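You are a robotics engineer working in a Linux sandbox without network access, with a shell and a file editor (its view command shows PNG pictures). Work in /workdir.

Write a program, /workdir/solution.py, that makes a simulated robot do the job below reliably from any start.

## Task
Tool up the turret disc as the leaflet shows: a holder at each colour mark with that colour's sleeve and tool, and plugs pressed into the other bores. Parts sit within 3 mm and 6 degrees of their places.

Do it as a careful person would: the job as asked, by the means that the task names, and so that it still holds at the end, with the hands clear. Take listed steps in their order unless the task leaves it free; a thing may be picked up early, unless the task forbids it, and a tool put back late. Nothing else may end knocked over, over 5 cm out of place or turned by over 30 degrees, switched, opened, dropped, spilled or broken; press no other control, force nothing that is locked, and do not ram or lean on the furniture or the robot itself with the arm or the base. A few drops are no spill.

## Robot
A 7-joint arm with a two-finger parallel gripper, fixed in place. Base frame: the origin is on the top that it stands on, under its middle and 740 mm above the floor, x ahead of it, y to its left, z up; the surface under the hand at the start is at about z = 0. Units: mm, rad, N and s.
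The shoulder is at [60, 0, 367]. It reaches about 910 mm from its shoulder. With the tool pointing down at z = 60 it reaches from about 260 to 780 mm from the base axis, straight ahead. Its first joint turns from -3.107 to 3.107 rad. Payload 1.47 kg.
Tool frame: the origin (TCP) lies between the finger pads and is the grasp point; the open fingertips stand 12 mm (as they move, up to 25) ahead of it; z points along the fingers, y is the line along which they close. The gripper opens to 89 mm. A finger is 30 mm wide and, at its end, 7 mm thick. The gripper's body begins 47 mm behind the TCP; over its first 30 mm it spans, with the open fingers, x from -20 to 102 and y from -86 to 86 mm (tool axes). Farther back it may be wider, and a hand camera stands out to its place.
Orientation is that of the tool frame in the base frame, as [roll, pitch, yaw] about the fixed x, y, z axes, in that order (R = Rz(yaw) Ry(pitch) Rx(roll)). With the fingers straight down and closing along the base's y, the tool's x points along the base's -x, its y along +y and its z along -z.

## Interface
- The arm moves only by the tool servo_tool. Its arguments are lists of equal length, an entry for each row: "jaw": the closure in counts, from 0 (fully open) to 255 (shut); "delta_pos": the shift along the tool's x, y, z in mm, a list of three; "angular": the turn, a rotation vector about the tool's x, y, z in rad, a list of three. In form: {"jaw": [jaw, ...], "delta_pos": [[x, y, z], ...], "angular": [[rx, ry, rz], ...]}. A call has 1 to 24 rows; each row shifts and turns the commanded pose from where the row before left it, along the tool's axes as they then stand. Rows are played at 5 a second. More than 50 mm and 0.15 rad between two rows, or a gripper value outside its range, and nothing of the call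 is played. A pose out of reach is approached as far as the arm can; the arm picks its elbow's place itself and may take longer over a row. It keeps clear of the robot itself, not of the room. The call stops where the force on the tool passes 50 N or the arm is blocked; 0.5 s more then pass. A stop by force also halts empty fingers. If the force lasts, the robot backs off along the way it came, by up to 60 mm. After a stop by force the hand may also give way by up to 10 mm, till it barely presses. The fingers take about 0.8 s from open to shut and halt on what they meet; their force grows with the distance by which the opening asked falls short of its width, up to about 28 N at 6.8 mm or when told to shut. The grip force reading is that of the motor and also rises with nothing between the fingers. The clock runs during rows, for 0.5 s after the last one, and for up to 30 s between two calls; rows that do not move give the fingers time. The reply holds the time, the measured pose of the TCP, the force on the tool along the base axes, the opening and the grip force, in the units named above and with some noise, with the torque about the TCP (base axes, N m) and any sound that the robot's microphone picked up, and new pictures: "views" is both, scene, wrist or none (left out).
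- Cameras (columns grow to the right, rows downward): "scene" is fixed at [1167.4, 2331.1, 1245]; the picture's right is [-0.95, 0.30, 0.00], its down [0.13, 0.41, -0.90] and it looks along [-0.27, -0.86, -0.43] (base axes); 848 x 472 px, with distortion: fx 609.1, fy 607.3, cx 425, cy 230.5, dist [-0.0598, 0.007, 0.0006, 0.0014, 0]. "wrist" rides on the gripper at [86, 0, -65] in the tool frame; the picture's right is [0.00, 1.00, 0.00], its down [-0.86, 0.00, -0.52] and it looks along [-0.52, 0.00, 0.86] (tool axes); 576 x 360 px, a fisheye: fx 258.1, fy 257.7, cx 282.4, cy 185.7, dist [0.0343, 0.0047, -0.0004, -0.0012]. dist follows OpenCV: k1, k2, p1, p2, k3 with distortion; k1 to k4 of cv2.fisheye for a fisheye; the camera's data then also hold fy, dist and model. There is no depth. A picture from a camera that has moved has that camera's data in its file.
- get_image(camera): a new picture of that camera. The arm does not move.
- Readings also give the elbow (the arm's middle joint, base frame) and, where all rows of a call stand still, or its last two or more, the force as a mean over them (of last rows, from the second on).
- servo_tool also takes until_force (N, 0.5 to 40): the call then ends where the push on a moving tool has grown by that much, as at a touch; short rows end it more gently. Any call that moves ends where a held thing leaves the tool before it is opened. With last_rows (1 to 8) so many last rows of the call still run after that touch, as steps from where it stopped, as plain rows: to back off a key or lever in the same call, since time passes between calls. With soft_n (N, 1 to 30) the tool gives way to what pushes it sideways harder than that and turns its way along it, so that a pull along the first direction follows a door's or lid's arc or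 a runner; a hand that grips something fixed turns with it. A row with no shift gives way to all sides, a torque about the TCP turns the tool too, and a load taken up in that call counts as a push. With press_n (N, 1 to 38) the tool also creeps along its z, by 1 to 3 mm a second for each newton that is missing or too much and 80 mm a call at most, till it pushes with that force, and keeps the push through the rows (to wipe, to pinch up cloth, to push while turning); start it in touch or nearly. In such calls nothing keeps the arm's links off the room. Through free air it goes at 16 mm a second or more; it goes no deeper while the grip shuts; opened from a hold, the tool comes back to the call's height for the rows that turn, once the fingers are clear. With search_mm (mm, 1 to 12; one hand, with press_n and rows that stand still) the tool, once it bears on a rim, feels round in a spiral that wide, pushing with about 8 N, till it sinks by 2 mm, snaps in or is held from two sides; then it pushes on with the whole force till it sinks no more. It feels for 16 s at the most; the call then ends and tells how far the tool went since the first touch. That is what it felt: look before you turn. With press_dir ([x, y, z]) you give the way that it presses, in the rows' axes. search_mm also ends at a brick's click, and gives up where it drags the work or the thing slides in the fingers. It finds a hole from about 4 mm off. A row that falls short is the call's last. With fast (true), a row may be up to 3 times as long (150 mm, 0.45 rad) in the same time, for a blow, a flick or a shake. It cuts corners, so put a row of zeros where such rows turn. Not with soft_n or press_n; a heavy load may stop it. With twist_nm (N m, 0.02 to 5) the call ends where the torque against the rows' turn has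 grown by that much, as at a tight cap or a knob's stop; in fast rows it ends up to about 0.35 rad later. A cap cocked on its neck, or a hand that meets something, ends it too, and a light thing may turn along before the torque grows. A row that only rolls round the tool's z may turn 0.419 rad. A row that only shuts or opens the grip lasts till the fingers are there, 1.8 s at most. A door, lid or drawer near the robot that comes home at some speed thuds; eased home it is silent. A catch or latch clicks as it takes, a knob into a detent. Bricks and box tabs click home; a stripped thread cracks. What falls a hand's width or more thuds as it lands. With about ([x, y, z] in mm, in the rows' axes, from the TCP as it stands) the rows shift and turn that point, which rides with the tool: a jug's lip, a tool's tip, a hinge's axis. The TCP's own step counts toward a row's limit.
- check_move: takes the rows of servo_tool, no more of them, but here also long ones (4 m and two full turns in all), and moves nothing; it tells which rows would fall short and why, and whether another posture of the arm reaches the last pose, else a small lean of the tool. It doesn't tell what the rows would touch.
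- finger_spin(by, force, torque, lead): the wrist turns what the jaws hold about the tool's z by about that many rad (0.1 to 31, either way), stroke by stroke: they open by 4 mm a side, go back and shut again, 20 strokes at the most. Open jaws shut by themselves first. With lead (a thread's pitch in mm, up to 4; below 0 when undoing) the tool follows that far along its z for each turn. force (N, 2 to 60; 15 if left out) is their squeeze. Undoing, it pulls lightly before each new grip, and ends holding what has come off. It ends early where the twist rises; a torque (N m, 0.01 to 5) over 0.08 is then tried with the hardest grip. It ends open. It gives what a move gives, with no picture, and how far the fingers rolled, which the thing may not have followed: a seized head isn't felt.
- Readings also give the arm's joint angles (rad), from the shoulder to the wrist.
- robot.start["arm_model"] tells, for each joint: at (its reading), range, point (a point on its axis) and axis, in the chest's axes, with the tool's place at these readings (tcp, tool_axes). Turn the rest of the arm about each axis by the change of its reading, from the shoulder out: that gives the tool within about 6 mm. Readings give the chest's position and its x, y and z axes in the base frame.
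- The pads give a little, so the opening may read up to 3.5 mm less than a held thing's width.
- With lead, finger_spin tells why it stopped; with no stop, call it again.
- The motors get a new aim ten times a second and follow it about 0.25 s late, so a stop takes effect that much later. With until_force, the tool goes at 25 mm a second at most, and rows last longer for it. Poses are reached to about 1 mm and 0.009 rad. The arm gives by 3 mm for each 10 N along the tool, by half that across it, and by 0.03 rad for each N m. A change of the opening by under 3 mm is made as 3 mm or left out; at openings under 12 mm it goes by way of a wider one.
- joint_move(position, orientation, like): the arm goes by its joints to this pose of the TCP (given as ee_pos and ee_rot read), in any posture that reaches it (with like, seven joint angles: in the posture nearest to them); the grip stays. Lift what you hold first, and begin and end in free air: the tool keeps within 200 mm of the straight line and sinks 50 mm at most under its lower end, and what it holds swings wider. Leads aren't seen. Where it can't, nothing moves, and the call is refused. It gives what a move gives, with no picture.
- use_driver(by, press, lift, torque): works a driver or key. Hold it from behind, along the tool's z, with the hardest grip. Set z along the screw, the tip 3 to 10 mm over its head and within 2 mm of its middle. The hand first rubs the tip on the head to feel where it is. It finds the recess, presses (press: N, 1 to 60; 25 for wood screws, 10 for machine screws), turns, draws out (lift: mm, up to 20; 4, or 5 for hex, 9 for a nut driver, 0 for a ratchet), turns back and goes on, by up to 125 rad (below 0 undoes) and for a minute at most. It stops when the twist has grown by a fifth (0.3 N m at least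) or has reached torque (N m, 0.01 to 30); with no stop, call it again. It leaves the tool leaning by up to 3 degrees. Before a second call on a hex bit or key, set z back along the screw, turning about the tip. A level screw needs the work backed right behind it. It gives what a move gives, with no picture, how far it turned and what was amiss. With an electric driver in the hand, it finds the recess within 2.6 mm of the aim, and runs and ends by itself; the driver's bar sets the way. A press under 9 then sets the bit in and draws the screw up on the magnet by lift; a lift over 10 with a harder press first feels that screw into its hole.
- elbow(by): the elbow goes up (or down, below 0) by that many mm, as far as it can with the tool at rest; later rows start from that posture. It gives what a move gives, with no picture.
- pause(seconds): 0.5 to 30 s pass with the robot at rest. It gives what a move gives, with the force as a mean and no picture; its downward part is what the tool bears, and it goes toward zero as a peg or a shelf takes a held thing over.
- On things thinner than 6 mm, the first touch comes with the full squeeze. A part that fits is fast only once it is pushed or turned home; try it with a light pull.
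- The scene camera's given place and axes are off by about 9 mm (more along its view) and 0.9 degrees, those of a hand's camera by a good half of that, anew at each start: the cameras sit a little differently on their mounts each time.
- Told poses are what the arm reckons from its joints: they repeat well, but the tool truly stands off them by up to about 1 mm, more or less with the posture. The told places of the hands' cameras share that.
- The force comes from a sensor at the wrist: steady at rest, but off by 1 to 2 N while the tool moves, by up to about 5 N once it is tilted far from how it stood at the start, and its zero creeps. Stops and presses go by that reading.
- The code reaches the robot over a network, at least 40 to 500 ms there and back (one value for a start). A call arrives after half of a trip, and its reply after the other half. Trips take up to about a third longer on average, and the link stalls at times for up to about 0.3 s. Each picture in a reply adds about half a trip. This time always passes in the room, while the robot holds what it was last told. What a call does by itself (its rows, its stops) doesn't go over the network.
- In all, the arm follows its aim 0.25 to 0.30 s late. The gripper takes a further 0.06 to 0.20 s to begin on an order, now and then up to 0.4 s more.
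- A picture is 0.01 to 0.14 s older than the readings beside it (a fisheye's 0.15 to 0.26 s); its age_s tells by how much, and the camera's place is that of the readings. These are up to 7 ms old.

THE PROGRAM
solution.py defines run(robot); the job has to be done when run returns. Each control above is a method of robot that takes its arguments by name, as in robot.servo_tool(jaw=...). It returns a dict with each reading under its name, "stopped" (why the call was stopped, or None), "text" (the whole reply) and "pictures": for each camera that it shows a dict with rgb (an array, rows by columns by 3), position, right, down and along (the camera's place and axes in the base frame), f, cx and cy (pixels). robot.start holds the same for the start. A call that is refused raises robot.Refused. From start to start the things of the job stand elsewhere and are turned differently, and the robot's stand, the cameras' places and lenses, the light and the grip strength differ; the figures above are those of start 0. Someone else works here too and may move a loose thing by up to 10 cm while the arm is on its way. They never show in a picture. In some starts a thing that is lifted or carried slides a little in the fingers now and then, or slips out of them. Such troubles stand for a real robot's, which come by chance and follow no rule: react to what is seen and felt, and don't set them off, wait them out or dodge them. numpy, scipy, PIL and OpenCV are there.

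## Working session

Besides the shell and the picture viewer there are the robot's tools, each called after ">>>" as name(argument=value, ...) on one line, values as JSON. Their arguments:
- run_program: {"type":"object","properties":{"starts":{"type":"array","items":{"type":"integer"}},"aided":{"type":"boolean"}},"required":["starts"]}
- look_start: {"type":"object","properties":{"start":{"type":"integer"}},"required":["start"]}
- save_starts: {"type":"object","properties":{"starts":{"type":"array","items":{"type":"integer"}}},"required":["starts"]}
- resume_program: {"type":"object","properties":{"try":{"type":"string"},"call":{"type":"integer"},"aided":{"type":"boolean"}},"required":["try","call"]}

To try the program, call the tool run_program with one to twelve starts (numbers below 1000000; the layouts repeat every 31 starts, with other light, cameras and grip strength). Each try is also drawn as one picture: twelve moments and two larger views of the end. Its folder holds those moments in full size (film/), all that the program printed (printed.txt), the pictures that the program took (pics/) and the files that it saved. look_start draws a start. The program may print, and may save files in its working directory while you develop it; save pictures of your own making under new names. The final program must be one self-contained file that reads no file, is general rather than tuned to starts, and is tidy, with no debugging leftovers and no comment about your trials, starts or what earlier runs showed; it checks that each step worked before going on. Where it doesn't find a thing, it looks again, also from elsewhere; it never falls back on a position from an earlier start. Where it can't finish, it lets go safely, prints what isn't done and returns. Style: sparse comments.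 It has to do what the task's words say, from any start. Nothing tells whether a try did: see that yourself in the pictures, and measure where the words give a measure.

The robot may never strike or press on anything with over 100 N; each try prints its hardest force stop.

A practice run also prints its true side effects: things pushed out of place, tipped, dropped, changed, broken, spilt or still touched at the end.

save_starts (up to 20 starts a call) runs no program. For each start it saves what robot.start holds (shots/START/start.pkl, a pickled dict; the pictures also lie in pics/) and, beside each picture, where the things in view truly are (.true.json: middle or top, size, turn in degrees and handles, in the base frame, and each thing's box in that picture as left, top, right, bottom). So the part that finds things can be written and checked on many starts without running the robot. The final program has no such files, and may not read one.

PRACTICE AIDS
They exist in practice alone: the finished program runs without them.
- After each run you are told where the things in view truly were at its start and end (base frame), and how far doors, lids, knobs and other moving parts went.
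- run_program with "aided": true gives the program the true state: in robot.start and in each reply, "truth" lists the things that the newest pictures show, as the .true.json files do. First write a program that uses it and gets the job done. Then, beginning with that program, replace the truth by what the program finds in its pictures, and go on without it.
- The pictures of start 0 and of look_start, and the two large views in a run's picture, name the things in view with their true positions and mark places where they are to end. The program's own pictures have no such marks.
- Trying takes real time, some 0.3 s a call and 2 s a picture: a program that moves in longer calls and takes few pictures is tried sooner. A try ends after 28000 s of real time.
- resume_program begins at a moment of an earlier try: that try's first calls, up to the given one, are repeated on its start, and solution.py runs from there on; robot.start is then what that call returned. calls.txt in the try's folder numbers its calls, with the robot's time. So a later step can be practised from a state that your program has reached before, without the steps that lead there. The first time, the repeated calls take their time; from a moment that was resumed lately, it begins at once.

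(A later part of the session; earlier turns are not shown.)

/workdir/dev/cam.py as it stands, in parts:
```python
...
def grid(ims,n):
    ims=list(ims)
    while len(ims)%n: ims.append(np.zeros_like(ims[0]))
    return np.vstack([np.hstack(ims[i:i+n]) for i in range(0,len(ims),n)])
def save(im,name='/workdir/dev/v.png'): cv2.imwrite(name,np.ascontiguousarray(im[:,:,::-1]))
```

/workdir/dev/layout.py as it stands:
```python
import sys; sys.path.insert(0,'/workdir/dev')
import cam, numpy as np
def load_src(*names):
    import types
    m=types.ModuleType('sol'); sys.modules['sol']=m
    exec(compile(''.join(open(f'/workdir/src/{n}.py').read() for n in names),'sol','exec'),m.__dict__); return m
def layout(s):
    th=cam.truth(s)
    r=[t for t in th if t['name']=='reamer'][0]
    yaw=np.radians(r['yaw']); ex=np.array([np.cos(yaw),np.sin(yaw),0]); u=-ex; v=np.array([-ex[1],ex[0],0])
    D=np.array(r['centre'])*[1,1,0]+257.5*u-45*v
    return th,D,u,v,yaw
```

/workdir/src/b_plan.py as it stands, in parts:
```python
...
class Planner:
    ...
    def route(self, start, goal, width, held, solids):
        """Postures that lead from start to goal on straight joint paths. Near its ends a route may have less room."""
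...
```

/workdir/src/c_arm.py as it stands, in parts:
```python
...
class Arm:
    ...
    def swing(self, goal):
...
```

>>> run_program(starts=[2,7,23], aided=true)

```text
start 2: the program ran to its end; ended at 64 s after 36 calls; force stops 0; side effects: none; picture: runs/010_start2/film.png
truly, at the start (base frame, mm): tool holder middle [800.0, -181.0, 42.0], turned 180.0 degrees; red sleeve middle [382.0, -162.0, 27.0], turned -96.0 degrees; spot drill middle [297.0, -213.0, 51.0], turned 180.0 degrees; tool holder middle [720.0, -181.0, 42.0], turned 180.0 degrees; green sleeve middle [215.0, -143.0, 25.0], turned 180.0 degrees; reamer middle [242.0, -213.0, 66.0], turned 180.0 degrees; tool holder middle [775.0, -396.0, 36.0], turned -70.0 degrees; blue sleeve middle [160.0, -143.0, 25.0], turned 180.0 degrees; twist drill middle [187.0, -213.0, 69.0], turned 180.0 degrees; tool holder middle [670.0, -273.0, 36.0], turned -179.0 degrees; core drill middle [132.0, -213.0, 61.0], turned 180.0 degrees; blanking plug middle [858.0, -89.0, 12.0], turned 1.0 degrees; blanking plug middle [689.0, -119.0, 12.0], turned -80.0 degrees; blanking plug middle [638.0, 0.0, 12.0], turned 163.0 degrees; blanking plug middle [579.0, -8.0, 12.0], turned -158.0 degrees; leaflet middle [413.0, -434.0, 133.0], turned 176.0 degrees
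truly, at the end (base frame, mm): tool holder middle [800.0, -181.0, 42.0], turned 180.0 degrees; red sleeve middle [382.0, -162.0, 27.0], turned -96.0 degrees; spot drill middle [297.0, -213.0, 51.0], turned 180.0 degrees; tool holder middle [720.0, -181.0, 42.0], turned 180.0 degrees; green sleeve middle [215.0, -143.0, 25.0], turned 180.0 degrees; reamer middle [242.0, -213.0, 66.0], turned 180.0 degrees; tool holder middle [775.0, -396.0, 36.0], turned -70.0 degrees; blue sleeve middle [160.0, -143.0, 25.0], turned 180.0 degrees; twist drill middle [187.0, -213.0, 69.0], turned 180.0 degrees; tool holder middle [670.0, -273.0, 36.0], turned -179.0 degrees; core drill middle [132.0, -213.0, 61.0], turned 180.0 degrees; blanking plug middle [858.0, -89.0, 12.0], turned 1.0 degrees; blanking plug middle [689.0, -119.0, 12.0], turned -80.0 degrees; blanking plug middle [638.0, 0.0, 12.0], turned 163.0 degrees; blanking plug middle [579.0, -8.0, 12.0], turned -158.0 degrees; leaflet middle [413.0, -434.0, 133.0], turned 176.0 degrees
16 64.3

start 7: the program ran to its end; ended at 57 s after 33 calls; force stops 0; side effects: none; picture: runs/010_start7/film.png
truly, at the start (base frame, mm): tool holder middle [280.0, 550.0, 42.0], turned -90.0 degrees; red sleeve middle [265.0, 129.0, 27.0], turned -74.0 degrees; spot drill middle [313.0, 48.0, 51.0], turned -90.0 degrees; tool holder middle [280.0, 470.0, 42.0], turned -90.0 degrees; green sleeve middle [243.0, -35.0, 25.0], turned -90.0 degrees; reamer middle [313.0, -7.0, 66.0], turned -90.0 degrees; tool holder middle [511.0, 560.0, 36.0], turned 32.0 degrees; blue sleeve middle [243.0, -90.0, 25.0], turned -90.0 degrees; twist drill middle [313.0, -62.0, 69.0], turned -90.0 degrees; tool holder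 middle [355.0, 470.0, 42.0], turned -90.0 degrees; core drill middle [313.0, -117.0, 61.0], turned -90.0 degrees; blanking plug middle [168.0, 677.0, 12.0], turned -75.0 degrees; blanking plug middle [80.0, 538.0, 12.0], turned -100.0 degrees; blanking plug middle [213.0, 523.0, 12.0], turned 73.0 degrees; blanking plug middle [68.0, 392.0, 12.0], turned -24.0 degrees; leaflet middle [479.0, 143.0, 133.0], turned -83.0 degrees
truly, at the end (base frame, mm): tool holder middle [280.0, 550.0, 42.0], turned -90.0 degrees; red sleeve middle [265.0, 129.0, 27.0], turned -74.0 degrees; spot drill middle [313.0, 48.0, 51.0], turned -90.0 degrees; tool holder middle [280.0, 470.0, 42.0], turned -90.0 degrees; green sleeve middle [243.0, -35.0, 25.0], turned -90.0 degrees; reamer middle [313.0, -7.0, 66.0], turned -90.0 degrees; tool holder middle [511.0, 560.0, 36.0], turned 32.0 degrees; blue sleeve middle [243.0, -90.0, 25.0], turned -90.0 degrees; twist drill middle [313.0, -62.0, 69.0], turned -90.0 degrees; tool holder middle [355.0, 470.0, 42.0], turned -90.0 degrees; core drill middle [313.0, -117.0, 61.0], turned -90.0 degrees; blanking plug middle [168.0, 677.0, 12.0], turned -75.0 degrees; blanking plug middle [80.0, 538.0, 12.0], turned -100.0 degrees; blanking plug middle [213.0, 523.0, 12.0], turned 73.0 degrees; blanking plug middle [68.0, 392.0, 12.0], turned -24.0 degrees; leaflet middle [479.0, 143.0, 133.0], turned -83.0 degrees
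skip inner
skip outer
14 56.6

start 23: the program crashed; ended at 8 s after 7 calls; force stops 0; side effects: none; picture: runs/010_start23/film.png
truly, at the start (base frame, mm): tool holder middle [297.0, -623.0, 42.0], turned 135.0 degrees; red sleeve middle [6.0, -304.0, 16.0], turned 39.0 degrees; spot drill middle [-82.0, -290.0, 51.0], turned 135.0 degrees; tool holder middle [240.0, -566.0, 42.0], turned 135.0 degrees; green sleeve middle [-90.0, -182.0, 25.0], turned 135.0 degrees; reamer middle [-121.0, -251.0, 66.0], turned 135.0 degrees; tool holder middle [244.0, -676.0, 42.0], turned 135.0 degrees; blue sleeve middle [-129.0, -144.0, 25.0], turned 135.0 degrees; twist drill middle [-159.0, -213.0, 69.0], turned 135.0 degrees; tool holder middle [165.0, -525.0, 36.0], turned 157.0 degrees; core drill middle [-198.0, -174.0, 61.0], turned 135.0 degrees; blanking plug middle [456.0, -468.0, 12.0], turned 38.0 degrees; blanking plug middle [377.0, -558.0, 12.0], turned 114.0 degrees; blanking plug middle [236.0, -487.0, 12.0], turned -93.0 degrees; blanking plug middle [245.0, -274.0, 12.0], turned -102.0 degrees
truly, at the end (base frame, mm): tool holder middle [297.0, -623.0, 42.0], turned 135.0 degrees; red sleeve middle [6.0, -304.0, 16.0], turned 39.0 degrees; spot drill middle [-82.0, -290.0, 51.0], turned 135.0 degrees; tool holder middle [240.0, -566.0, 42.0], turned 135.0 degrees; green sleeve middle [-90.0, -182.0, 25.0], turned 135.0 degrees; reamer middle [-121.0, -251.0, 66.0], turned 135.0 degrees; tool holder middle [244.0, -676.0, 42.0], turned 135.0 degrees; blue sleeve middle [-129.0, -144.0, 25.0], turned 135.0 degrees; twist drill middle [-159.0, -213.0, 69.0], turned 135.0 degrees; tool holder middle [165.0, -525.0, 36.0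], turned 157.0 degrees; core drill middle [-198.0, -174.0, 61.0], turned 135.0 degrees; blanking plug middle [456.0, -468.0, 12.0], turned 38.0 degrees; blanking plug middle [377.0, -558.0, 12.0], turned 114.0 degrees; blanking plug middle [236.0, -487.0, 12.0], turned -93.0 degrees; blanking plug middle [245.0, -274.0, 12.0], turned -102.0 degrees
Traceback (most recent call last):
  File "solution.py", line 638, in run
    visit(np.array([60, 0, 420]) + 330 * heading(b0 + b), hand_down(b0 + b, np.radians(15)), 'inner', solids)
    ~~~~~^^^^^^^^^^^^^^^^^^^^^^^^^^^^^^^^^^^^^^^^^^^^^^^^^^^^^^^^^^^^^^^^^^^^^^^^^^^^^^^^^^^^^^^^^^^^^^^^^^^^
  File "solution.py", line 633, in visit
    for w in pl.route(arm.joints, q[0], 89, None, solids): arm.swing(w)
                                                           ~~~~~~~~~^^^
  File "solution.py", line 611, in swing
    raise Trouble(f'a move was refused: {why}') from None
<run_path>.Trouble: a move was refused: it found no way there; nothing moved
```

```bash
cd /workdir && python3 - <<'E'
import re
p='dev/collect.py'; s=open(p).read()
s=s.replace("        for w in pl.route(arm.joints, q[0], 89, None, solids): arm.swing(w)\n","""        try:
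            for w in pl.route(arm.joints, q[0], 89, None, solids): arm.swing(w)
        except Trouble as e:
            print(tag, e, arm.joints.round(2), q[0].round(2)); return
""")
open(p,'w').write(s)
E
cat src/a_model.py src/b_plan.py src/c_arm.py dev/collect.py > solution.py; cd dev; python3 - <<'E'
from cam import *
d=pickle.load(open('../runs/010_start7/survey.pkl','rb'))
save(grid([o['pictures']['wrist']['rgb'] for o in d['log'][1:]][:12],3))
E
```

```text
(no output)
```

View /workdir/dev/v.png

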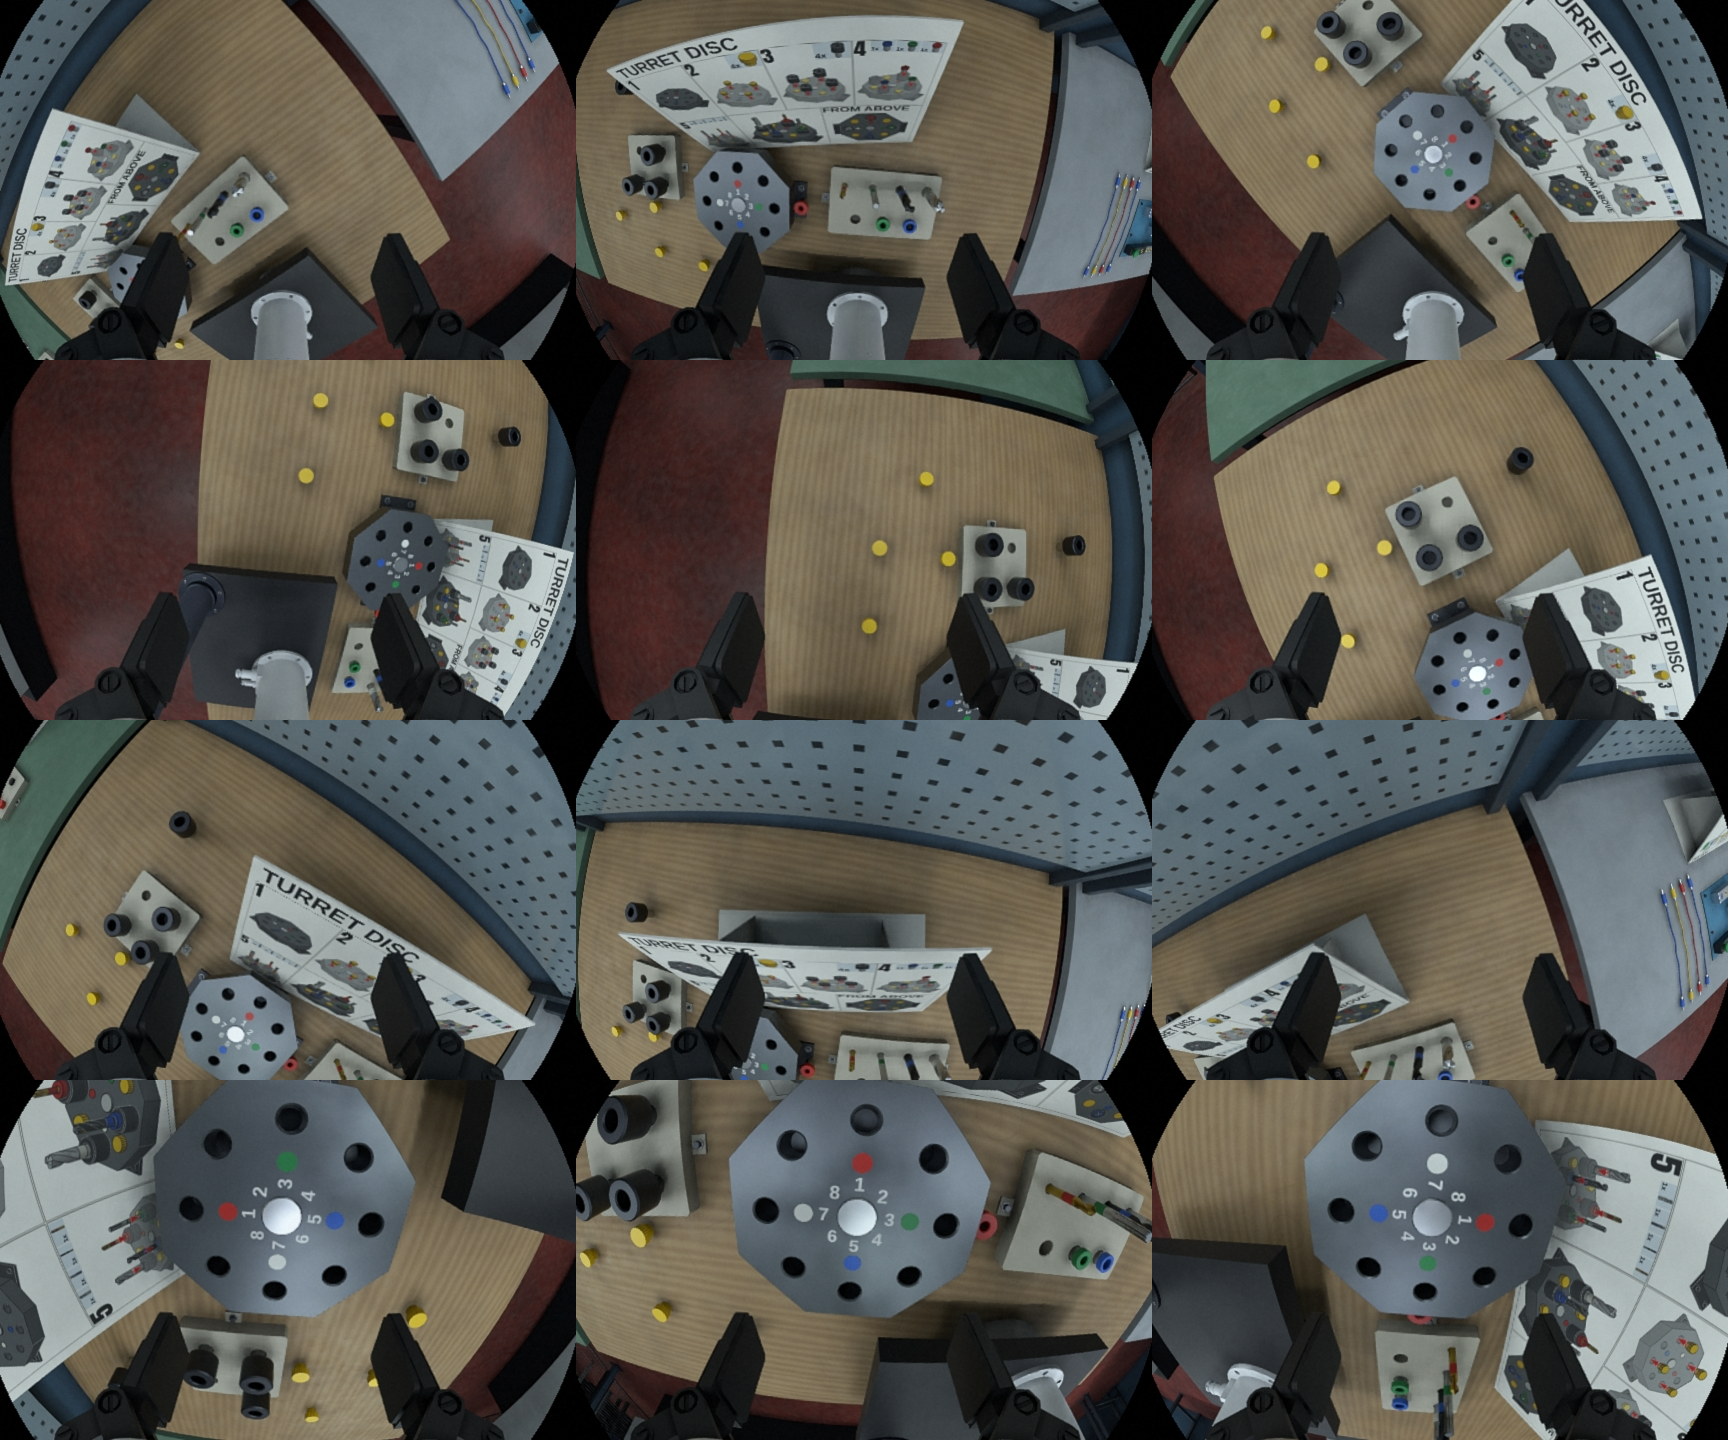

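>>> run_program(starts=[23,31,36,17,51,34,40,13,47,21], aided=true)

```text
start 23: the program ran to its end; ended at 52 s after 35 calls; force stops 0; side effects: none; picture: runs/011_start23/film.png
truly, at the start (base frame, mm): tool holder middle [297.0, -623.0, 42.0], turned 135.0 degrees; red sleeve middle [6.0, -304.0, 16.0], turned 39.0 degrees; spot drill middle [-82.0, -290.0, 51.0], turned 135.0 degrees; tool holder middle [240.0, -566.0, 42.0], turned 135.0 degrees; green sleeve middle [-90.0, -182.0, 25.0], turned 135.0 degrees; reamer middle [-121.0, -251.0, 66.0], turned 135.0 degrees; tool holder middle [244.0, -676.0, 42.0], turned 135.0 degrees; blue sleeve middle [-129.0, -144.0, 25.0], turned 135.0 degrees; twist drill middle [-159.0, -213.0, 69.0], turned 135.0 degrees; tool holder middle [165.0, -525.0, 36.0], turned 157.0 degrees; core drill middle [-198.0, -174.0, 61.0], turned 135.0 degrees; blanking plug middle [456.0, -468.0, 12.0], turned 38.0 degrees; blanking plug middle [377.0, -558.0, 12.0], turned 114.0 degrees; blanking plug middle [236.0, -487.0, 12.0], turned -93.0 degrees; blanking plug middle [245.0, -274.0, 12.0], turned -102.0 degrees
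truly, at the end (base frame, mm): tool holder middle [297.0, -623.0, 42.0], turned 135.0 degrees; red sleeve middle [6.0, -304.0, 16.0], turned 39.0 degrees; spot drill middle [-82.0, -290.0, 51.0], turned 135.0 degrees; tool holder middle [240.0, -566.0, 42.0], turned 135.0 degrees; green sleeve middle [-90.0, -182.0, 25.0], turned 135.0 degrees; reamer middle [-121.0, -251.0, 66.0], turned 135.0 degrees; tool holder middle [244.0, -676.0, 42.0], turned 135.0 degrees; blue sleeve middle [-129.0, -144.0, 25.0], turned 135.0 degrees; twist drill middle [-159.0, -213.0, 69.0], turned 135.0 degrees; tool holder middle [165.0, -525.0, 36.0], turned 157.0 degrees; core drill middle [-198.0, -174.0, 61.0], turned 135.0 degrees; blanking plug middle [456.0, -468.0, 12.0], turned 38.0 degrees; blanking plug middle [377.0, -558.0, 12.0], turned 114.0 degrees; blanking plug middle [236.0, -487.0, 12.0], turned -93.0 degrees; blanking plug middle [245.0, -274.0, 12.0], turned -102.0 degrees; leaflet middle [-150.0, -560.0, 133.0], turned 151.0 degrees
inner a move was refused: it found no way there; nothing moved [-2.22 -0.74 -0.04  2.48 -0.04  1.14  0.03] [-1.49 -0.74 -0.    2.47  0.    1.14 -0.  ]
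15 51.7

start 31: the program ran to its end; ended at 64 s after 39 calls; force stops 0; side effects: none; picture: runs/011_start31/film.png
truly, at the start (base frame, mm): tool holder middle [658.0, 262.0, 42.0], turned -135.0 degrees; red sleeve middle [360.0, -71.0, 12.0], turned 2.0 degrees; spot drill middle [326.0, -117.0, 51.0], turned -135.0 degrees; tool holder middle [539.0, 215.0, 36.0], turned -2.0 degrees; green sleeve middle [218.0, -126.0, 25.0], turned -135.0 degrees; reamer middle [287.0, -156.0, 66.0], turned -135.0 degrees; tool holder middle [711.0, 209.0, 42.0], turned -135.0 degrees; blue sleeve middle [179.0, -165.0, 25.0], turned -135.0 degrees; twist drill middle [248.0, -195.0, 69.0], turned -135.0 degrees; tool holder middle [620.0, 93.0, 36.0], turned 85.0 degrees; core drill middle [209.0, -234.0, 61.0], turned -135.0 degrees; blanking plug middle [449.0, 414.0, 12.0], turned 5.0 degrees; blanking plug middle [454.0, 339.0, 12.0], turned 51.0 degrees; blanking plug middle [563.0, 307.0, 12.0], turned -142.0 degrees; blanking plug middle [371.0, 193.0, 12.0], turned -52.0 degrees; leaflet middle [647.0, -153.0, 133.0], turned -132.0 degrees
truly, at the end (base frame, mm): tool holder middle [658.0, 262.0, 42.0], turned -135.0 degrees; red sleeve middle [360.0, -71.0, 12.0], turned 2.0 degrees; spot drill middle [326.0, -117.0, 51.0], turned -135.0 degrees; tool holder middle [539.0, 215.0, 36.0], turned -2.0 degrees; green sleeve middle [218.0, -126.0, 25.0], turned -135.0 degrees; reamer middle [287.0, -156.0, 66.0], turned -135.0 degrees; tool holder middle [711.0, 209.0, 42.0], turned -135.0 degrees; blue sleeve middle [179.0, -165.0, 25.0], turned -135.0 degrees; twist drill middle [248.0, -195.0, 69.0], turned -135.0 degrees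; tool holder middle [620.0, 93.0, 36.0], turned 85.0 degrees; core drill middle [209.0, -234.0, 61.0], turned -135.0 degrees; blanking plug middle [449.0, 414.0, 12.0], turned 5.0 degrees; blanking plug middle [454.0, 339.0, 12.0], turned 51.0 degrees; blanking plug middle [563.0, 307.0, 12.0], turned -142.0 degrees; blanking plug middle [371.0, 193.0, 12.0], turned -52.0 degrees; leaflet middle [647.0, -153.0, 133.0], turned -132.0 degrees
inner a move was refused: it found no way there; nothing moved [-1.37 -0.5  -0.03  2.   -0.02  1.64  0.02] [-1.42 -0.74  0.    2.47  0.    1.14 -0.  ]
15 63.6

start 36: the program ran to its end; ended at 73 s after 40 calls; force stops 0; side effects: none; picture: runs/011_start36/film.png
truly, at the start (base frame, mm): tool holder middle [700.0, -231.0, 42.0], turned 180.0 degrees; red sleeve middle [235.0, -227.0, 23.0], turned 150.0 degrees; spot drill middle [197.0, -263.0, 51.0], turned 180.0 degrees; tool holder middle [643.0, -181.0, 36.0], turned -3.0 degrees; green sleeve middle [115.0, -193.0, 25.0], turned 180.0 degrees; reamer middle [142.0, -263.0, 66.0], turned 180.0 degrees; tool holder middle [744.0, -404.0, 36.0], turned 145.0 degrees; blue sleeve middle [60.0, -193.0, 25.0], turned 180.0 degrees; twist drill middle [87.0, -263.0, 69.0], turned 180.0 degrees; tool holder middle [620.0, -306.0, 42.0], turned 180.0 degrees; core drill middle [32.0, -263.0, 61.0], turned 180.0 degrees; blanking plug middle [816.0, -100.0, 12.0], turned -36.0 degrees; blanking plug middle [677.0, -16.0, 12.0], turned -179.0 degrees; blanking plug middle [537.0, -102.0, 12.0], turned -157.0 degrees; blanking plug middle [483.0, -17.0, 12.0], turned 129.0 degrees
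truly, at the end (base frame, mm): tool holder middle [700.0, -231.0, 42.0], turned 180.0 degrees; red sleeve middle [235.0, -227.0, 23.0], turned 150.0 degrees; spot drill middle [197.0, -263.0, 51.0], turned 180.0 degrees; tool holder middle [643.0, -181.0, 36.0], turned -3.0 degrees; green sleeve middle [115.0, -193.0, 25.0], turned 180.0 degrees; reamer middle [142.0, -263.0, 66.0], turned 180.0 degrees; tool holder middle [744.0, -404.0, 36.0], turned 145.0 degrees; blue sleeve middle [60.0, -193.0, 25.0], turned 180.0 degrees; twist drill middle [87.0, -263.0, 69.0], turned 180.0 degrees; tool holder middle [620.0, -306.0, 42.0], turned 180.0 degrees; core drill middle [32.0, -263.0, 61.0], turned 180.0 degrees; blanking plug middle [816.0, -100.0, 12.0], turned -36.0 degrees; blanking plug middle [677.0, -16.0, 12.0], turned -179.0 degrees; blanking plug middle [537.0, -102.0, 12.0], turned -157.0 degrees; blanking plug middle [483.0, -17.0, 12.0], turned 129.0 degrees; leaflet middle [470.0, -471.0, 133.0], turned -174.0 degrees
inner a move was refused: it found no way there; nothing moved [-2.09 -0.74 -0.04  2.47 -0.04  1.14  0.04] [-1.36 -0.74  0.    2.47 -0.    1.14  0.  ]
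15 72.9

start 17: the program ran to its end; ended at 77 s after 39 calls; force stops 0; side effects: none; picture: runs/011_start17/film.png
truly, at the start (base frame, mm): tool holder middle [587.0, 262.0, 42.0], turned -135.0 degrees; red sleeve middle [232.0, -35.0, 19.0], turned 164.0 degrees; spot drill middle [255.0, -117.0, 51.0], turned -135.0 degrees; tool holder middle [531.0, 205.0, 42.0], turned -135.0 degrees; green sleeve middle [147.0, -126.0, 25.0], turned -135.0 degrees; reamer middle [216.0, -156.0, 66.0], turned -135.0 degrees; tool holder middle [706.0, 115.0, 36.0], turned 37.0 degrees; twist drill middle [177.0, -195.0, 69.0], turned -135.0 degrees; tool holder middle [573.0, 83.0, 36.0], turned -123.0 degrees; core drill middle [138.0, -234.0, 61.0], turned -135.0 degrees; blanking plug middle [591.0, 354.0, 12.0], turned 151.0 degrees; blanking plug middle [407.0, 370.0, 12.0], turned -118.0 degrees; blanking plug middle [345.0, 301.0, 12.0], turned -114.0 degrees; blanking plug middle [293.0, 221.0, 12.0], turned 168.0 degrees; leaflet middle [560.0, -187.0, 133.0], turned -127.0 degrees
truly, at the end (base frame, mm): tool holder middle [587.0, 262.0, 42.0], turned -135.0 degrees; red sleeve middle [232.0, -35.0, 19.0], turned 164.0 degrees; spot drill middle [255.0, -117.0, 51.0], turned -135.0 degrees; tool holder middle [531.0, 205.0, 42.0], turned -135.0 degrees; green sleeve middle [147.0, -126.0, 25.0], turned -135.0 degrees; reamer middle [216.0, -156.0, 66.0], turned -135.0 degrees; tool holder middle [706.0, 115.0, 36.0], turned 37.0 degrees; blue sleeve middle [108.0, -165.0, 25.0], turned -135.0 degrees; twist drill middle [177.0, -195.0, 69.0], turned -135.0 degrees; tool holder middle [573.0, 83.0, 36.0], turned -123.0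 degrees; core drill middle [138.0, -234.0, 61.0], turned -135.0 degrees; blanking plug middle [591.0, 354.0, 12.0], turned 151.0 degrees; blanking plug middle [407.0, 370.0, 12.0], turned -118.0 degrees; blanking plug middle [345.0, 301.0, 12.0], turned -114.0 degrees; blanking plug middle [293.0, 221.0, 12.0], turned 168.0 degrees; leaflet middle [560.0, -187.0, 133.0], turned -127.0 degrees
inner a move was refused: it found no way there; nothing moved [-1.34 -0.5  -0.03  2.   -0.01  1.64  0.02] [-1.38 -0.74 -0.    2.48  0.    1.14 -0.  ]
15 77.0

start 51: the program ran to its end; ended at 65 s after 37 calls; force stops 0; side effects: none; picture: runs/011_start51/film.png
truly, at the start (base frame, mm): tool holder middle [539.0, 301.0, 36.0], turned 148.0 degrees; red sleeve middle [186.0, -87.0, 25.0], turned -135.0 degrees; spot drill middle [255.0, -117.0, 51.0], turned -135.0 degrees; tool holder middle [451.0, 197.0, 36.0], turned 34.0 degrees; green sleeve middle [147.0, -126.0, 25.0], turned -135.0 degrees; reamer middle [216.0, -156.0, 66.0], turned -135.0 degrees; tool holder middle [675.0, 171.0, 36.0], turned 173.0 degrees; blue sleeve middle [74.0, -301.0, 19.0], turned -151.0 degrees; twist drill middle [177.0, -195.0, 69.0], turned -135.0 degrees; tool holder middle [584.0, 152.0, 42.0], turned -135.0 degrees; core drill middle [138.0, -234.0, 61.0], turned -135.0 degrees; blanking plug middle [575.0, 413.0, 12.0], turned -97.0 degrees; blanking plug middle [353.0, 408.0, 12.0], turned 165.0 degrees; blanking plug middle [399.0, 343.0, 12.0], turned -11.0 degrees; blanking plug middle [320.0, 209.0, 12.0], turned -100.0 degrees
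truly, at the end (base frame, mm): tool holder middle [539.0, 301.0, 36.0], turned 148.0 degrees; red sleeve middle [186.0, -87.0, 25.0], turned -135.0 degrees; spot drill middle [255.0, -117.0, 51.0], turned -135.0 degrees; tool holder middle [451.0, 197.0, 36.0], turned 34.0 degrees; green sleeve middle [147.0, -126.0, 25.0], turned -135.0 degrees; reamer middle [216.0, -156.0, 66.0], turned -135.0 degrees; tool holder middle [675.0, 171.0, 36.0], turned 173.0 degrees; blue sleeve middle [74.0, -301.0, 19.0], turned -151.0 degrees; twist drill middle [177.0, -195.0, 69.0], turned -135.0 degrees; tool holder middle [584.0, 152.0, 42.0], turned -135.0 degrees; core drill middle [138.0, -234.0, 61.0], turned -135.0 degrees; blanking plug middle [575.0, 413.0, 12.0], turned -97.0 degrees; blanking plug middle [353.0, 408.0, 12.0], turned 165.0 degrees; blanking plug middle [399.0, 343.0, 12.0], turned -11.0 degrees; blanking plug middle [320.0, 209.0, 12.0], turned -100.0 degrees; leaflet middle [547.0, -173.0, 133.0], turned -154.0 degrees
inner a move was refused: it found no way there; nothing moved [-1.34 -0.5  -0.03  2.   -0.02  1.64  0.02] [-1.38 -0.74 -0.    2.47  0.    1.14 -0.  ]
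15 65.0

start 34: the program ran to its end; ended at 58 s after 37 calls; force stops 0; side effects: none; picture: runs/011_start34/film.png
truly, at the start (base frame, mm): tool holder middle [791.0, -237.0, 36.0], turned 1.0 degrees; red sleeve middle [201.0, -192.0, 12.0], turned 73.0 degrees; spot drill middle [147.0, -263.0, 51.0], turned 180.0 degrees; tool holder middle [570.0, -231.0, 42.0], turned 180.0 degrees; green sleeve middle [65.0, -193.0, 25.0], turned 180.0 degrees; reamer middle [92.0, -263.0, 66.0], turned 180.0 degrees; tool holder middle [740.0, -339.0, 36.0], turned -142.0 degrees; blue sleeve middle [10.0, -193.0, 25.0], turned 180.0 degrees; twist drill middle [37.0, -263.0, 69.0], turned 180.0 degrees; tool holder middle [570.0, -306.0, 42.0], turned 180.0 degrees; core drill middle [-18.0, -263.0, 61.0], turned 180.0 degrees; blanking plug middle [773.0, -33.0, 12.0], turned 143.0 degrees; blanking plug middle [657.0, -75.0, 12.0], turned 171.0 degrees; blanking plug middle [455.0, -75.0, 12.0], turned -20.0 degrees; blanking plug middle [406.0, -82.0, 12.0], turned -81.0 degrees; leaflet middle [409.0, -499.0, 133.0], turned -176.0 degrees
truly, at the end (base frame, mm): tool holder middle [791.0, -237.0, 36.0], turned 1.0 degrees; red sleeve middle [201.0, -192.0, 12.0], turned 73.0 degrees; spot drill middle [147.0, -263.0, 51.0], turned 180.0 degrees; tool holder middle [570.0, -231.0, 42.0], turned 180.0 degrees; green sleeve middle [65.0, -193.0, 25.0], turned 180.0 degrees; reamer middle [92.0, -263.0, 66.0], turned 180.0 degrees; tool holder middle [740.0, -339.0, 36.0], turned -142.0 degrees; blue sleeve middle [10.0, -193.0, 25.0], turned 180.0 degrees; twist drill middle [37.0, -263.0, 69.0], turned 180.0 degrees; tool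 holder middle [570.0, -306.0, 42.0], turned 180.0 degrees; core drill middle [-18.0, -263.0, 61.0], turned 180.0 degrees; blanking plug middle [773.0, -33.0, 12.0], turned 143.0 degrees; blanking plug middle [657.0, -75.0, 12.0], turned 171.0 degrees; blanking plug middle [455.0, -75.0, 12.0], turned -20.0 degrees; blanking plug middle [406.0, -82.0, 12.0], turned -81.0 degrees; leaflet middle [409.0, -499.0, 133.0], turned -176.0 degrees
inner a move was refused: it found no way there; nothing moved [-2.16 -0.74 -0.04  2.48 -0.04  1.14  0.03] [-1.43 -0.74  0.    2.47  0.    1.14  0.  ]
15 57.9

start 40: the program ran to its end; ended at 56 s after 38 calls; force stops 0; side effects: none; picture: runs/011_start40/film.png
truly, at the start (base frame, mm): tool holder middle [700.0, -231.0, 42.0], turned 180.0 degrees; red sleeve middle [235.0, -165.0, 19.0], turned -43.0 degrees; spot drill middle [197.0, -263.0, 51.0], turned 180.0 degrees; tool holder middle [620.0, -231.0, 42.0], turned 180.0 degrees; green sleeve middle [115.0, -193.0, 25.0], turned 180.0 degrees; reamer middle [142.0, -263.0, 66.0], turned 180.0 degrees; tool holder middle [676.0, -382.0, 36.0], turned 127.0 degrees; blue sleeve middle [60.0, -193.0, 25.0], turned 180.0 degrees; twist drill middle [87.0, -263.0, 69.0], turned 180.0 degrees; tool holder middle [620.0, -306.0, 42.0], turned 180.0 degrees; core drill middle [32.0, -263.0, 61.0], turned 180.0 degrees; blanking plug middle [769.0, -156.0, 12.0], turned 26.0 degrees; blanking plug middle [689.0, -42.0, 12.0], turned -17.0 degrees; blanking plug middle [677.0, -159.0, 12.0], turned -174.0 degrees; blanking plug middle [614.0, -39.0, 12.0], turned -127.0 degrees
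truly, at the end (base frame, mm): tool holder middle [700.0, -231.0, 42.0], turned 180.0 degrees; red sleeve middle [235.0, -165.0, 19.0], turned -43.0 degrees; spot drill middle [197.0, -263.0, 51.0], turned 180.0 degrees; tool holder middle [620.0, -231.0, 42.0], turned 180.0 degrees; green sleeve middle [115.0, -193.0, 25.0], turned 180.0 degrees; reamer middle [142.0, -263.0, 66.0], turned 180.0 degrees; tool holder middle [676.0, -382.0, 36.0], turned 127.0 degrees; blue sleeve middle [60.0, -193.0, 25.0], turned 180.0 degrees; twist drill middle [87.0, -263.0, 69.0], turned 180.0 degrees; tool holder middle [620.0, -306.0, 42.0], turned 180.0 degrees; core drill middle [32.0, -263.0, 61.0], turned 180.0 degrees; blanking plug middle [769.0, -156.0, 12.0], turned 26.0 degrees; blanking plug middle [689.0, -42.0, 12.0], turned -17.0 degrees; blanking plug middle [677.0, -159.0, 12.0], turned -174.0 degrees; blanking plug middle [614.0, -39.0, 12.0], turned -127.0 degrees; leaflet middle [282.0, -492.0, 133.0], turned 161.0 degrees
inner a move was refused: it found no way there; nothing moved [-2.09 -0.74 -0.04  2.47 -0.03  1.14  0.03] [-1.36 -0.74  0.    2.47  0.    1.14 -0.  ]
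15 55.9

start 13: the program ran to its end; ended at 57 s after 37 calls; force stops 0; side effects: none; picture: runs/011_start13/film.png
truly, at the start (base frame, mm): tool holder middle [700.0, -280.0, 42.0], turned 180.0 degrees; red sleeve middle [170.0, -243.0, 25.0], turned -180.0 degrees; spot drill middle [198.0, -313.0, 51.0], turned -180.0 degrees; tool holder middle [620.0, -280.0, 42.0], turned 180.0 degrees; green sleeve middle [115.0, -243.0, 25.0], turned -180.0 degrees; reamer middle [143.0, -313.0, 66.0], turned 180.0 degrees; tool holder middle [700.0, -355.0, 42.0], turned 180.0 degrees; blue sleeve middle [36.0, -415.0, 19.0], turned 79.0 degrees; twist drill middle [88.0, -313.0, 69.0], turned -180.0 degrees; tool holder middle [571.0, -398.0, 36.0], turned 171.0 degrees; core drill middle [33.0, -313.0, 61.0], turned 180.0 degrees; blanking plug middle [808.0, -253.0, 12.0], turned -10.0 degrees; blanking plug middle [603.0, -6.0, 12.0], turned -173.0 degrees; blanking plug middle [618.0, -118.0, 12.0], turned 152.0 degrees; blanking plug middle [484.0, -172.0, 12.0], turned -157.0 degrees; leaflet middle [302.0, -463.0, 133.0], turned -180.0 degrees
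truly, at the end (base frame, mm): tool holder middle [700.0, -280.0, 42.0], turned 180.0 degrees; red sleeve middle [170.0, -243.0, 25.0], turned -180.0 degrees; spot drill middle [198.0, -313.0, 51.0], turned -180.0 degrees; tool holder middle [620.0, -280.0, 42.0], turned 180.0 degrees; green sleeve middle [115.0, -243.0, 25.0], turned -180.0 degrees; reamer middle [143.0, -313.0, 66.0], turned 180.0 degrees; tool holder middle [700.0, -355.0, 42.0], turned 180.0 degrees; blue sleeve middle [36.0, -415.0, 19.0], turned 79.0 degrees; twist drill middle [88.0, -313.0, 69.0], turned -180.0 degrees; tool holder middle [571.0, -398.0, 36.0], turned 171.0 degrees; core drill middle [33.0, -313.0, 61.0], turned 180.0 degrees; blanking plug middle [808.0, -253.0, 12.0], turned -10.0 degrees; blanking plug middle [603.0, -6.0, 12.0], turned -173.0 degrees; blanking plug middle [618.0, -118.0, 12.0], turned 152.0 degrees; blanking plug middle [484.0, -172.0, 12.0], turned -157.0 degrees; leaflet middle [302.0, -463.0, 133.0], turned -180.0 degrees
inner a move was refused: it found no way there; nothing moved [-2.18 -0.74 -0.04  2.48 -0.04  1.14  0.04] [-1.45 -0.74  0.    2.47 -0.    1.14  0.  ]
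15 56.7

start 47: the program ran to its end; ended at 71 s after 42 calls; force stops 0; side effects: none; picture: runs/011_start47/film.png
truly, at the start (base frame, mm): tool holder middle [580.0, -175.0, 36.0], turned 32.0 degrees; red sleeve middle [117.0, -316.0, 12.0], turned -166.0 degrees; tool holder middle [470.0, -281.0, 42.0], turned 180.0 degrees; reamer middle [-8.0, -313.0, 66.0], turned 180.0 degrees; tool holder middle [610.0, -385.0, 36.0], turned 158.0 degrees; twist drill middle [-63.0, -313.0, 69.0], turned 180.0 degrees; tool holder middle [470.0, -356.0, 42.0], turned 180.0 degrees; core drill middle [-118.0, -313.0, 61.0], turned 180.0 degrees; blanking plug middle [619.0, -98.0, 12.0], turned 80.0 degrees; blanking plug middle [506.0, -170.0, 12.0], turned 11.0 degrees; blanking plug middle [357.0, -184.0, 12.0], turned 22.0 degrees; blanking plug middle [287.0, -134.0, 12.0], turned 88.0 degrees
truly, at the end (base frame, mm): tool holder middle [580.0, -175.0, 36.0], turned 32.0 degrees; red sleeve middle [117.0, -316.0, 12.0], turned -166.0 degrees; spot drill middle [47.0, -313.0, 51.0], turned 180.0 degrees; tool holder middle [470.0, -281.0, 42.0], turned 180.0 degrees; green sleeve middle [-35.0, -243.0, 25.0], turned 180.0 degrees; reamer middle [-8.0, -313.0, 66.0], turned 180.0 degrees; tool holder middle [610.0, -385.0, 36.0], turned 158.0 degrees; blue sleeve middle [-90.0, -243.0, 25.0], turned 180.0 degrees; twist drill middle [-63.0, -313.0, 69.0], turned 180.0 degrees; tool holder middle [470.0, -356.0, 42.0], turned 180.0 degrees; core drill middle [-118.0, -313.0, 61.0], turned 180.0 degrees; blanking plug middle [619.0, -98.0, 12.0], turned 80.0 degrees; blanking plug middle [506.0, -170.0, 12.0], turned 11.0 degrees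; blanking plug middle [357.0, -184.0, 12.0], turned 22.0 degrees; blanking plug middle [287.0, -134.0, 12.0], turned 88.0 degrees; leaflet middle [205.0, -552.0, 133.0], turned -177.0 degrees
16 70.6

start 21: the program ran to its end; ended at 55 s after 31 calls; force stops 0; side effects: none; picture: runs/011_start21/film.png
truly, at the start (base frame, mm): tool holder middle [280.0, 550.0, 42.0], turned -90.0 degrees; red sleeve middle [318.0, 115.0, 12.0], turned 141.0 degrees; spot drill middle [313.0, 48.0, 51.0], turned -90.0 degrees; tool holder middle [280.0, 470.0, 42.0], turned -90.0 degrees; green sleeve middle [243.0, -35.0, 25.0], turned -90.0 degrees; reamer middle [313.0, -7.0, 66.0], turned -90.0 degrees; tool holder middle [492.0, 567.0, 36.0], turned 31.0 degrees; blue sleeve middle [243.0, -90.0, 25.0], turned -90.0 degrees; twist drill middle [313.0, -63.0, 69.0], turned -90.0 degrees; tool holder middle [363.0, 419.0, 36.0], turned -44.0 degrees; core drill middle [313.0, -117.0, 61.0], turned -90.0 degrees; blanking plug middle [30.0, 498.0, 12.0], turned -173.0 degrees; blanking plug middle [155.0, 550.0, 12.0], turned 176.0 degrees; blanking plug middle [38.0, 420.0, 12.0], turned 141.0 degrees; blanking plug middle [118.0, 273.0, 12.0], turned 133.0 degrees; leaflet middle [573.0, 293.0, 133.0], turned -101.0 degrees
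truly, at the end (base frame, mm): tool holder middle [280.0, 550.0, 42.0], turned -90.0 degrees; red sleeve middle [318.0, 115.0, 12.0], turned 141.0 degrees; spot drill middle [313.0, 48.0, 51.0], turned -90.0 degrees; tool holder middle [280.0, 470.0, 42.0], turned -90.0 degrees; green sleeve middle [243.0, -35.0, 25.0], turned -90.0 degrees; reamer middle [313.0, -7.0, 66.0], turned -90.0 degrees; tool holder middle [492.0, 567.0, 36.0], turned 31.0 degrees; blue sleeve middle [243.0, -90.0, 25.0], turned -90.0 degrees; twist drill middle [313.0, -63.0, 69.0], turned -90.0 degrees; tool holder middle [363.0, 419.0, 36.0], turned -44.0 degrees; core drill middle [313.0, -117.0, 61.0], turned -90.0 degrees; blanking plug middle [30.0, 498.0, 12.0], turned -173.0 degrees; blanking plug middle [155.0, 550.0, 12.0], turned 176.0 degrees; blanking plug middle [38.0, 420.0, 12.0], turned 141.0 degrees; blanking plug middle [118.0, 273.0, 12.0], turned 133.0 degrees; leaflet middle [573.0, 293.0, 133.0], turned -101.0 degrees
skip inner
skip outer
14 54.9
```

```bash
cd /workdir
cd dev && cat > cs.py <<'E'
from layout import *
import glob,pickle,cv2
np.set_printoptions(suppress=True,linewidth=220,precision=2)
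for f in sorted(glob.glob('../runs/01[01]_*/survey.pkl')):
    d=pickle.load(open(f,'rb')); ms=[]
    for o in d['log']:
        c=o['pictures']['wrist']; L=np.log(cv2.GaussianBlur(c['rgb'].astype(np.float32),(0,0),1)+2)[:240,100:480]
        a,b=L[...,0]-L[...,1],L[...,2]-L[...,1]; w=(a>.08)&(a<.35)&(b<-.15)&(b>-.6)&(L[...,1]>3.3)
        ms.append([w.mean(),np.median(a[w]),np.median(b[w]),np.exp(np.median(L[...,1][w]))])
    ms=np.array(ms); print(f[8:20],np.median(ms,0),ms[:,1:3].std(0),ms[:,3].round().astype(int))
E
python3 cs.py; python3 - <<'E'
from cam import *
ims=[]
for r,ks in (('010_start2',(3,8,13)),('011_start21',(2,6,11)),('011_start40',(2,7,12)),('011_start47',(2,8,13))):
    d=pickle.load(open(f'../runs/{r}/survey.pkl','rb')); ims+=[d['log'][k]['pictures']['wrist']['rgb'] for k in ks]
save(grid(ims,3))
E
```

```text
010_start2/s [ 0.38  0.2  -0.34 70.48] [0.   0.01] [73 71 64 83 70 81 86 83 78 77 57 61 69 67 69 63]
010_start7/s [ 0.38  0.11 -0.24 99.6 ] [0.   0.01] [105 106  96 114 112 114 120  97  91  93 101  95  98  96]
011_start13/ [  0.35   0.11  -0.24 115.66] [0.   0.01] [103 116 132 126 116 133 118 126 111 102 106 116 111 118 108]
011_start17/ [  0.39   0.14  -0.25 104.76] [0.   0.01] [106  99 105 104 112 118 116 117 107  88  99  98 105  90 105]
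011_start21/ [  0.41   0.19  -0.28 112.29] [0.   0.01] [114 119 115 113 116 121 115 102 101  99 101  96 111 109]
011_start23/ [  0.35   0.18  -0.32 111.08] [0.   0.01] [119 123 112 112 122 109 129 117 111 109 106 101 106 104 110]
011_start31/ [ 0.39  0.21 -0.34 95.87] [0.   0.01] [ 95 101  96  93  99 101 111 108  95  78  93 100  93 102  95]
011_start34/ [  0.37   0.12  -0.23 112.33] [0.   0.01] [117 115 122 108 119 116 116 112 105  94 110 108 107 112 104]
011_start36/ [  0.39   0.21  -0.33 121.72] [0.01 0.01] [122 129 122 120 127 130 127 122 109  96 102 115 111 113 122]
011_start40/ [  0.43   0.2   -0.32 101.24] [0. 0.] [123  99 104 101 115 112 105 109 102  91  86  98  91 101  83]
011_start47/ [  0.39   0.19  -0.31 102.82] [0.   0.01] [128 117 113 105 100 114 103 102  93  97 104 106 100  88 101  95]
011_start51/ [  0.39   0.17  -0.3  115.25] [0.   0.01] [117 117 116 115 126 122 138 117 115  83  96 105 111 108 106]
```

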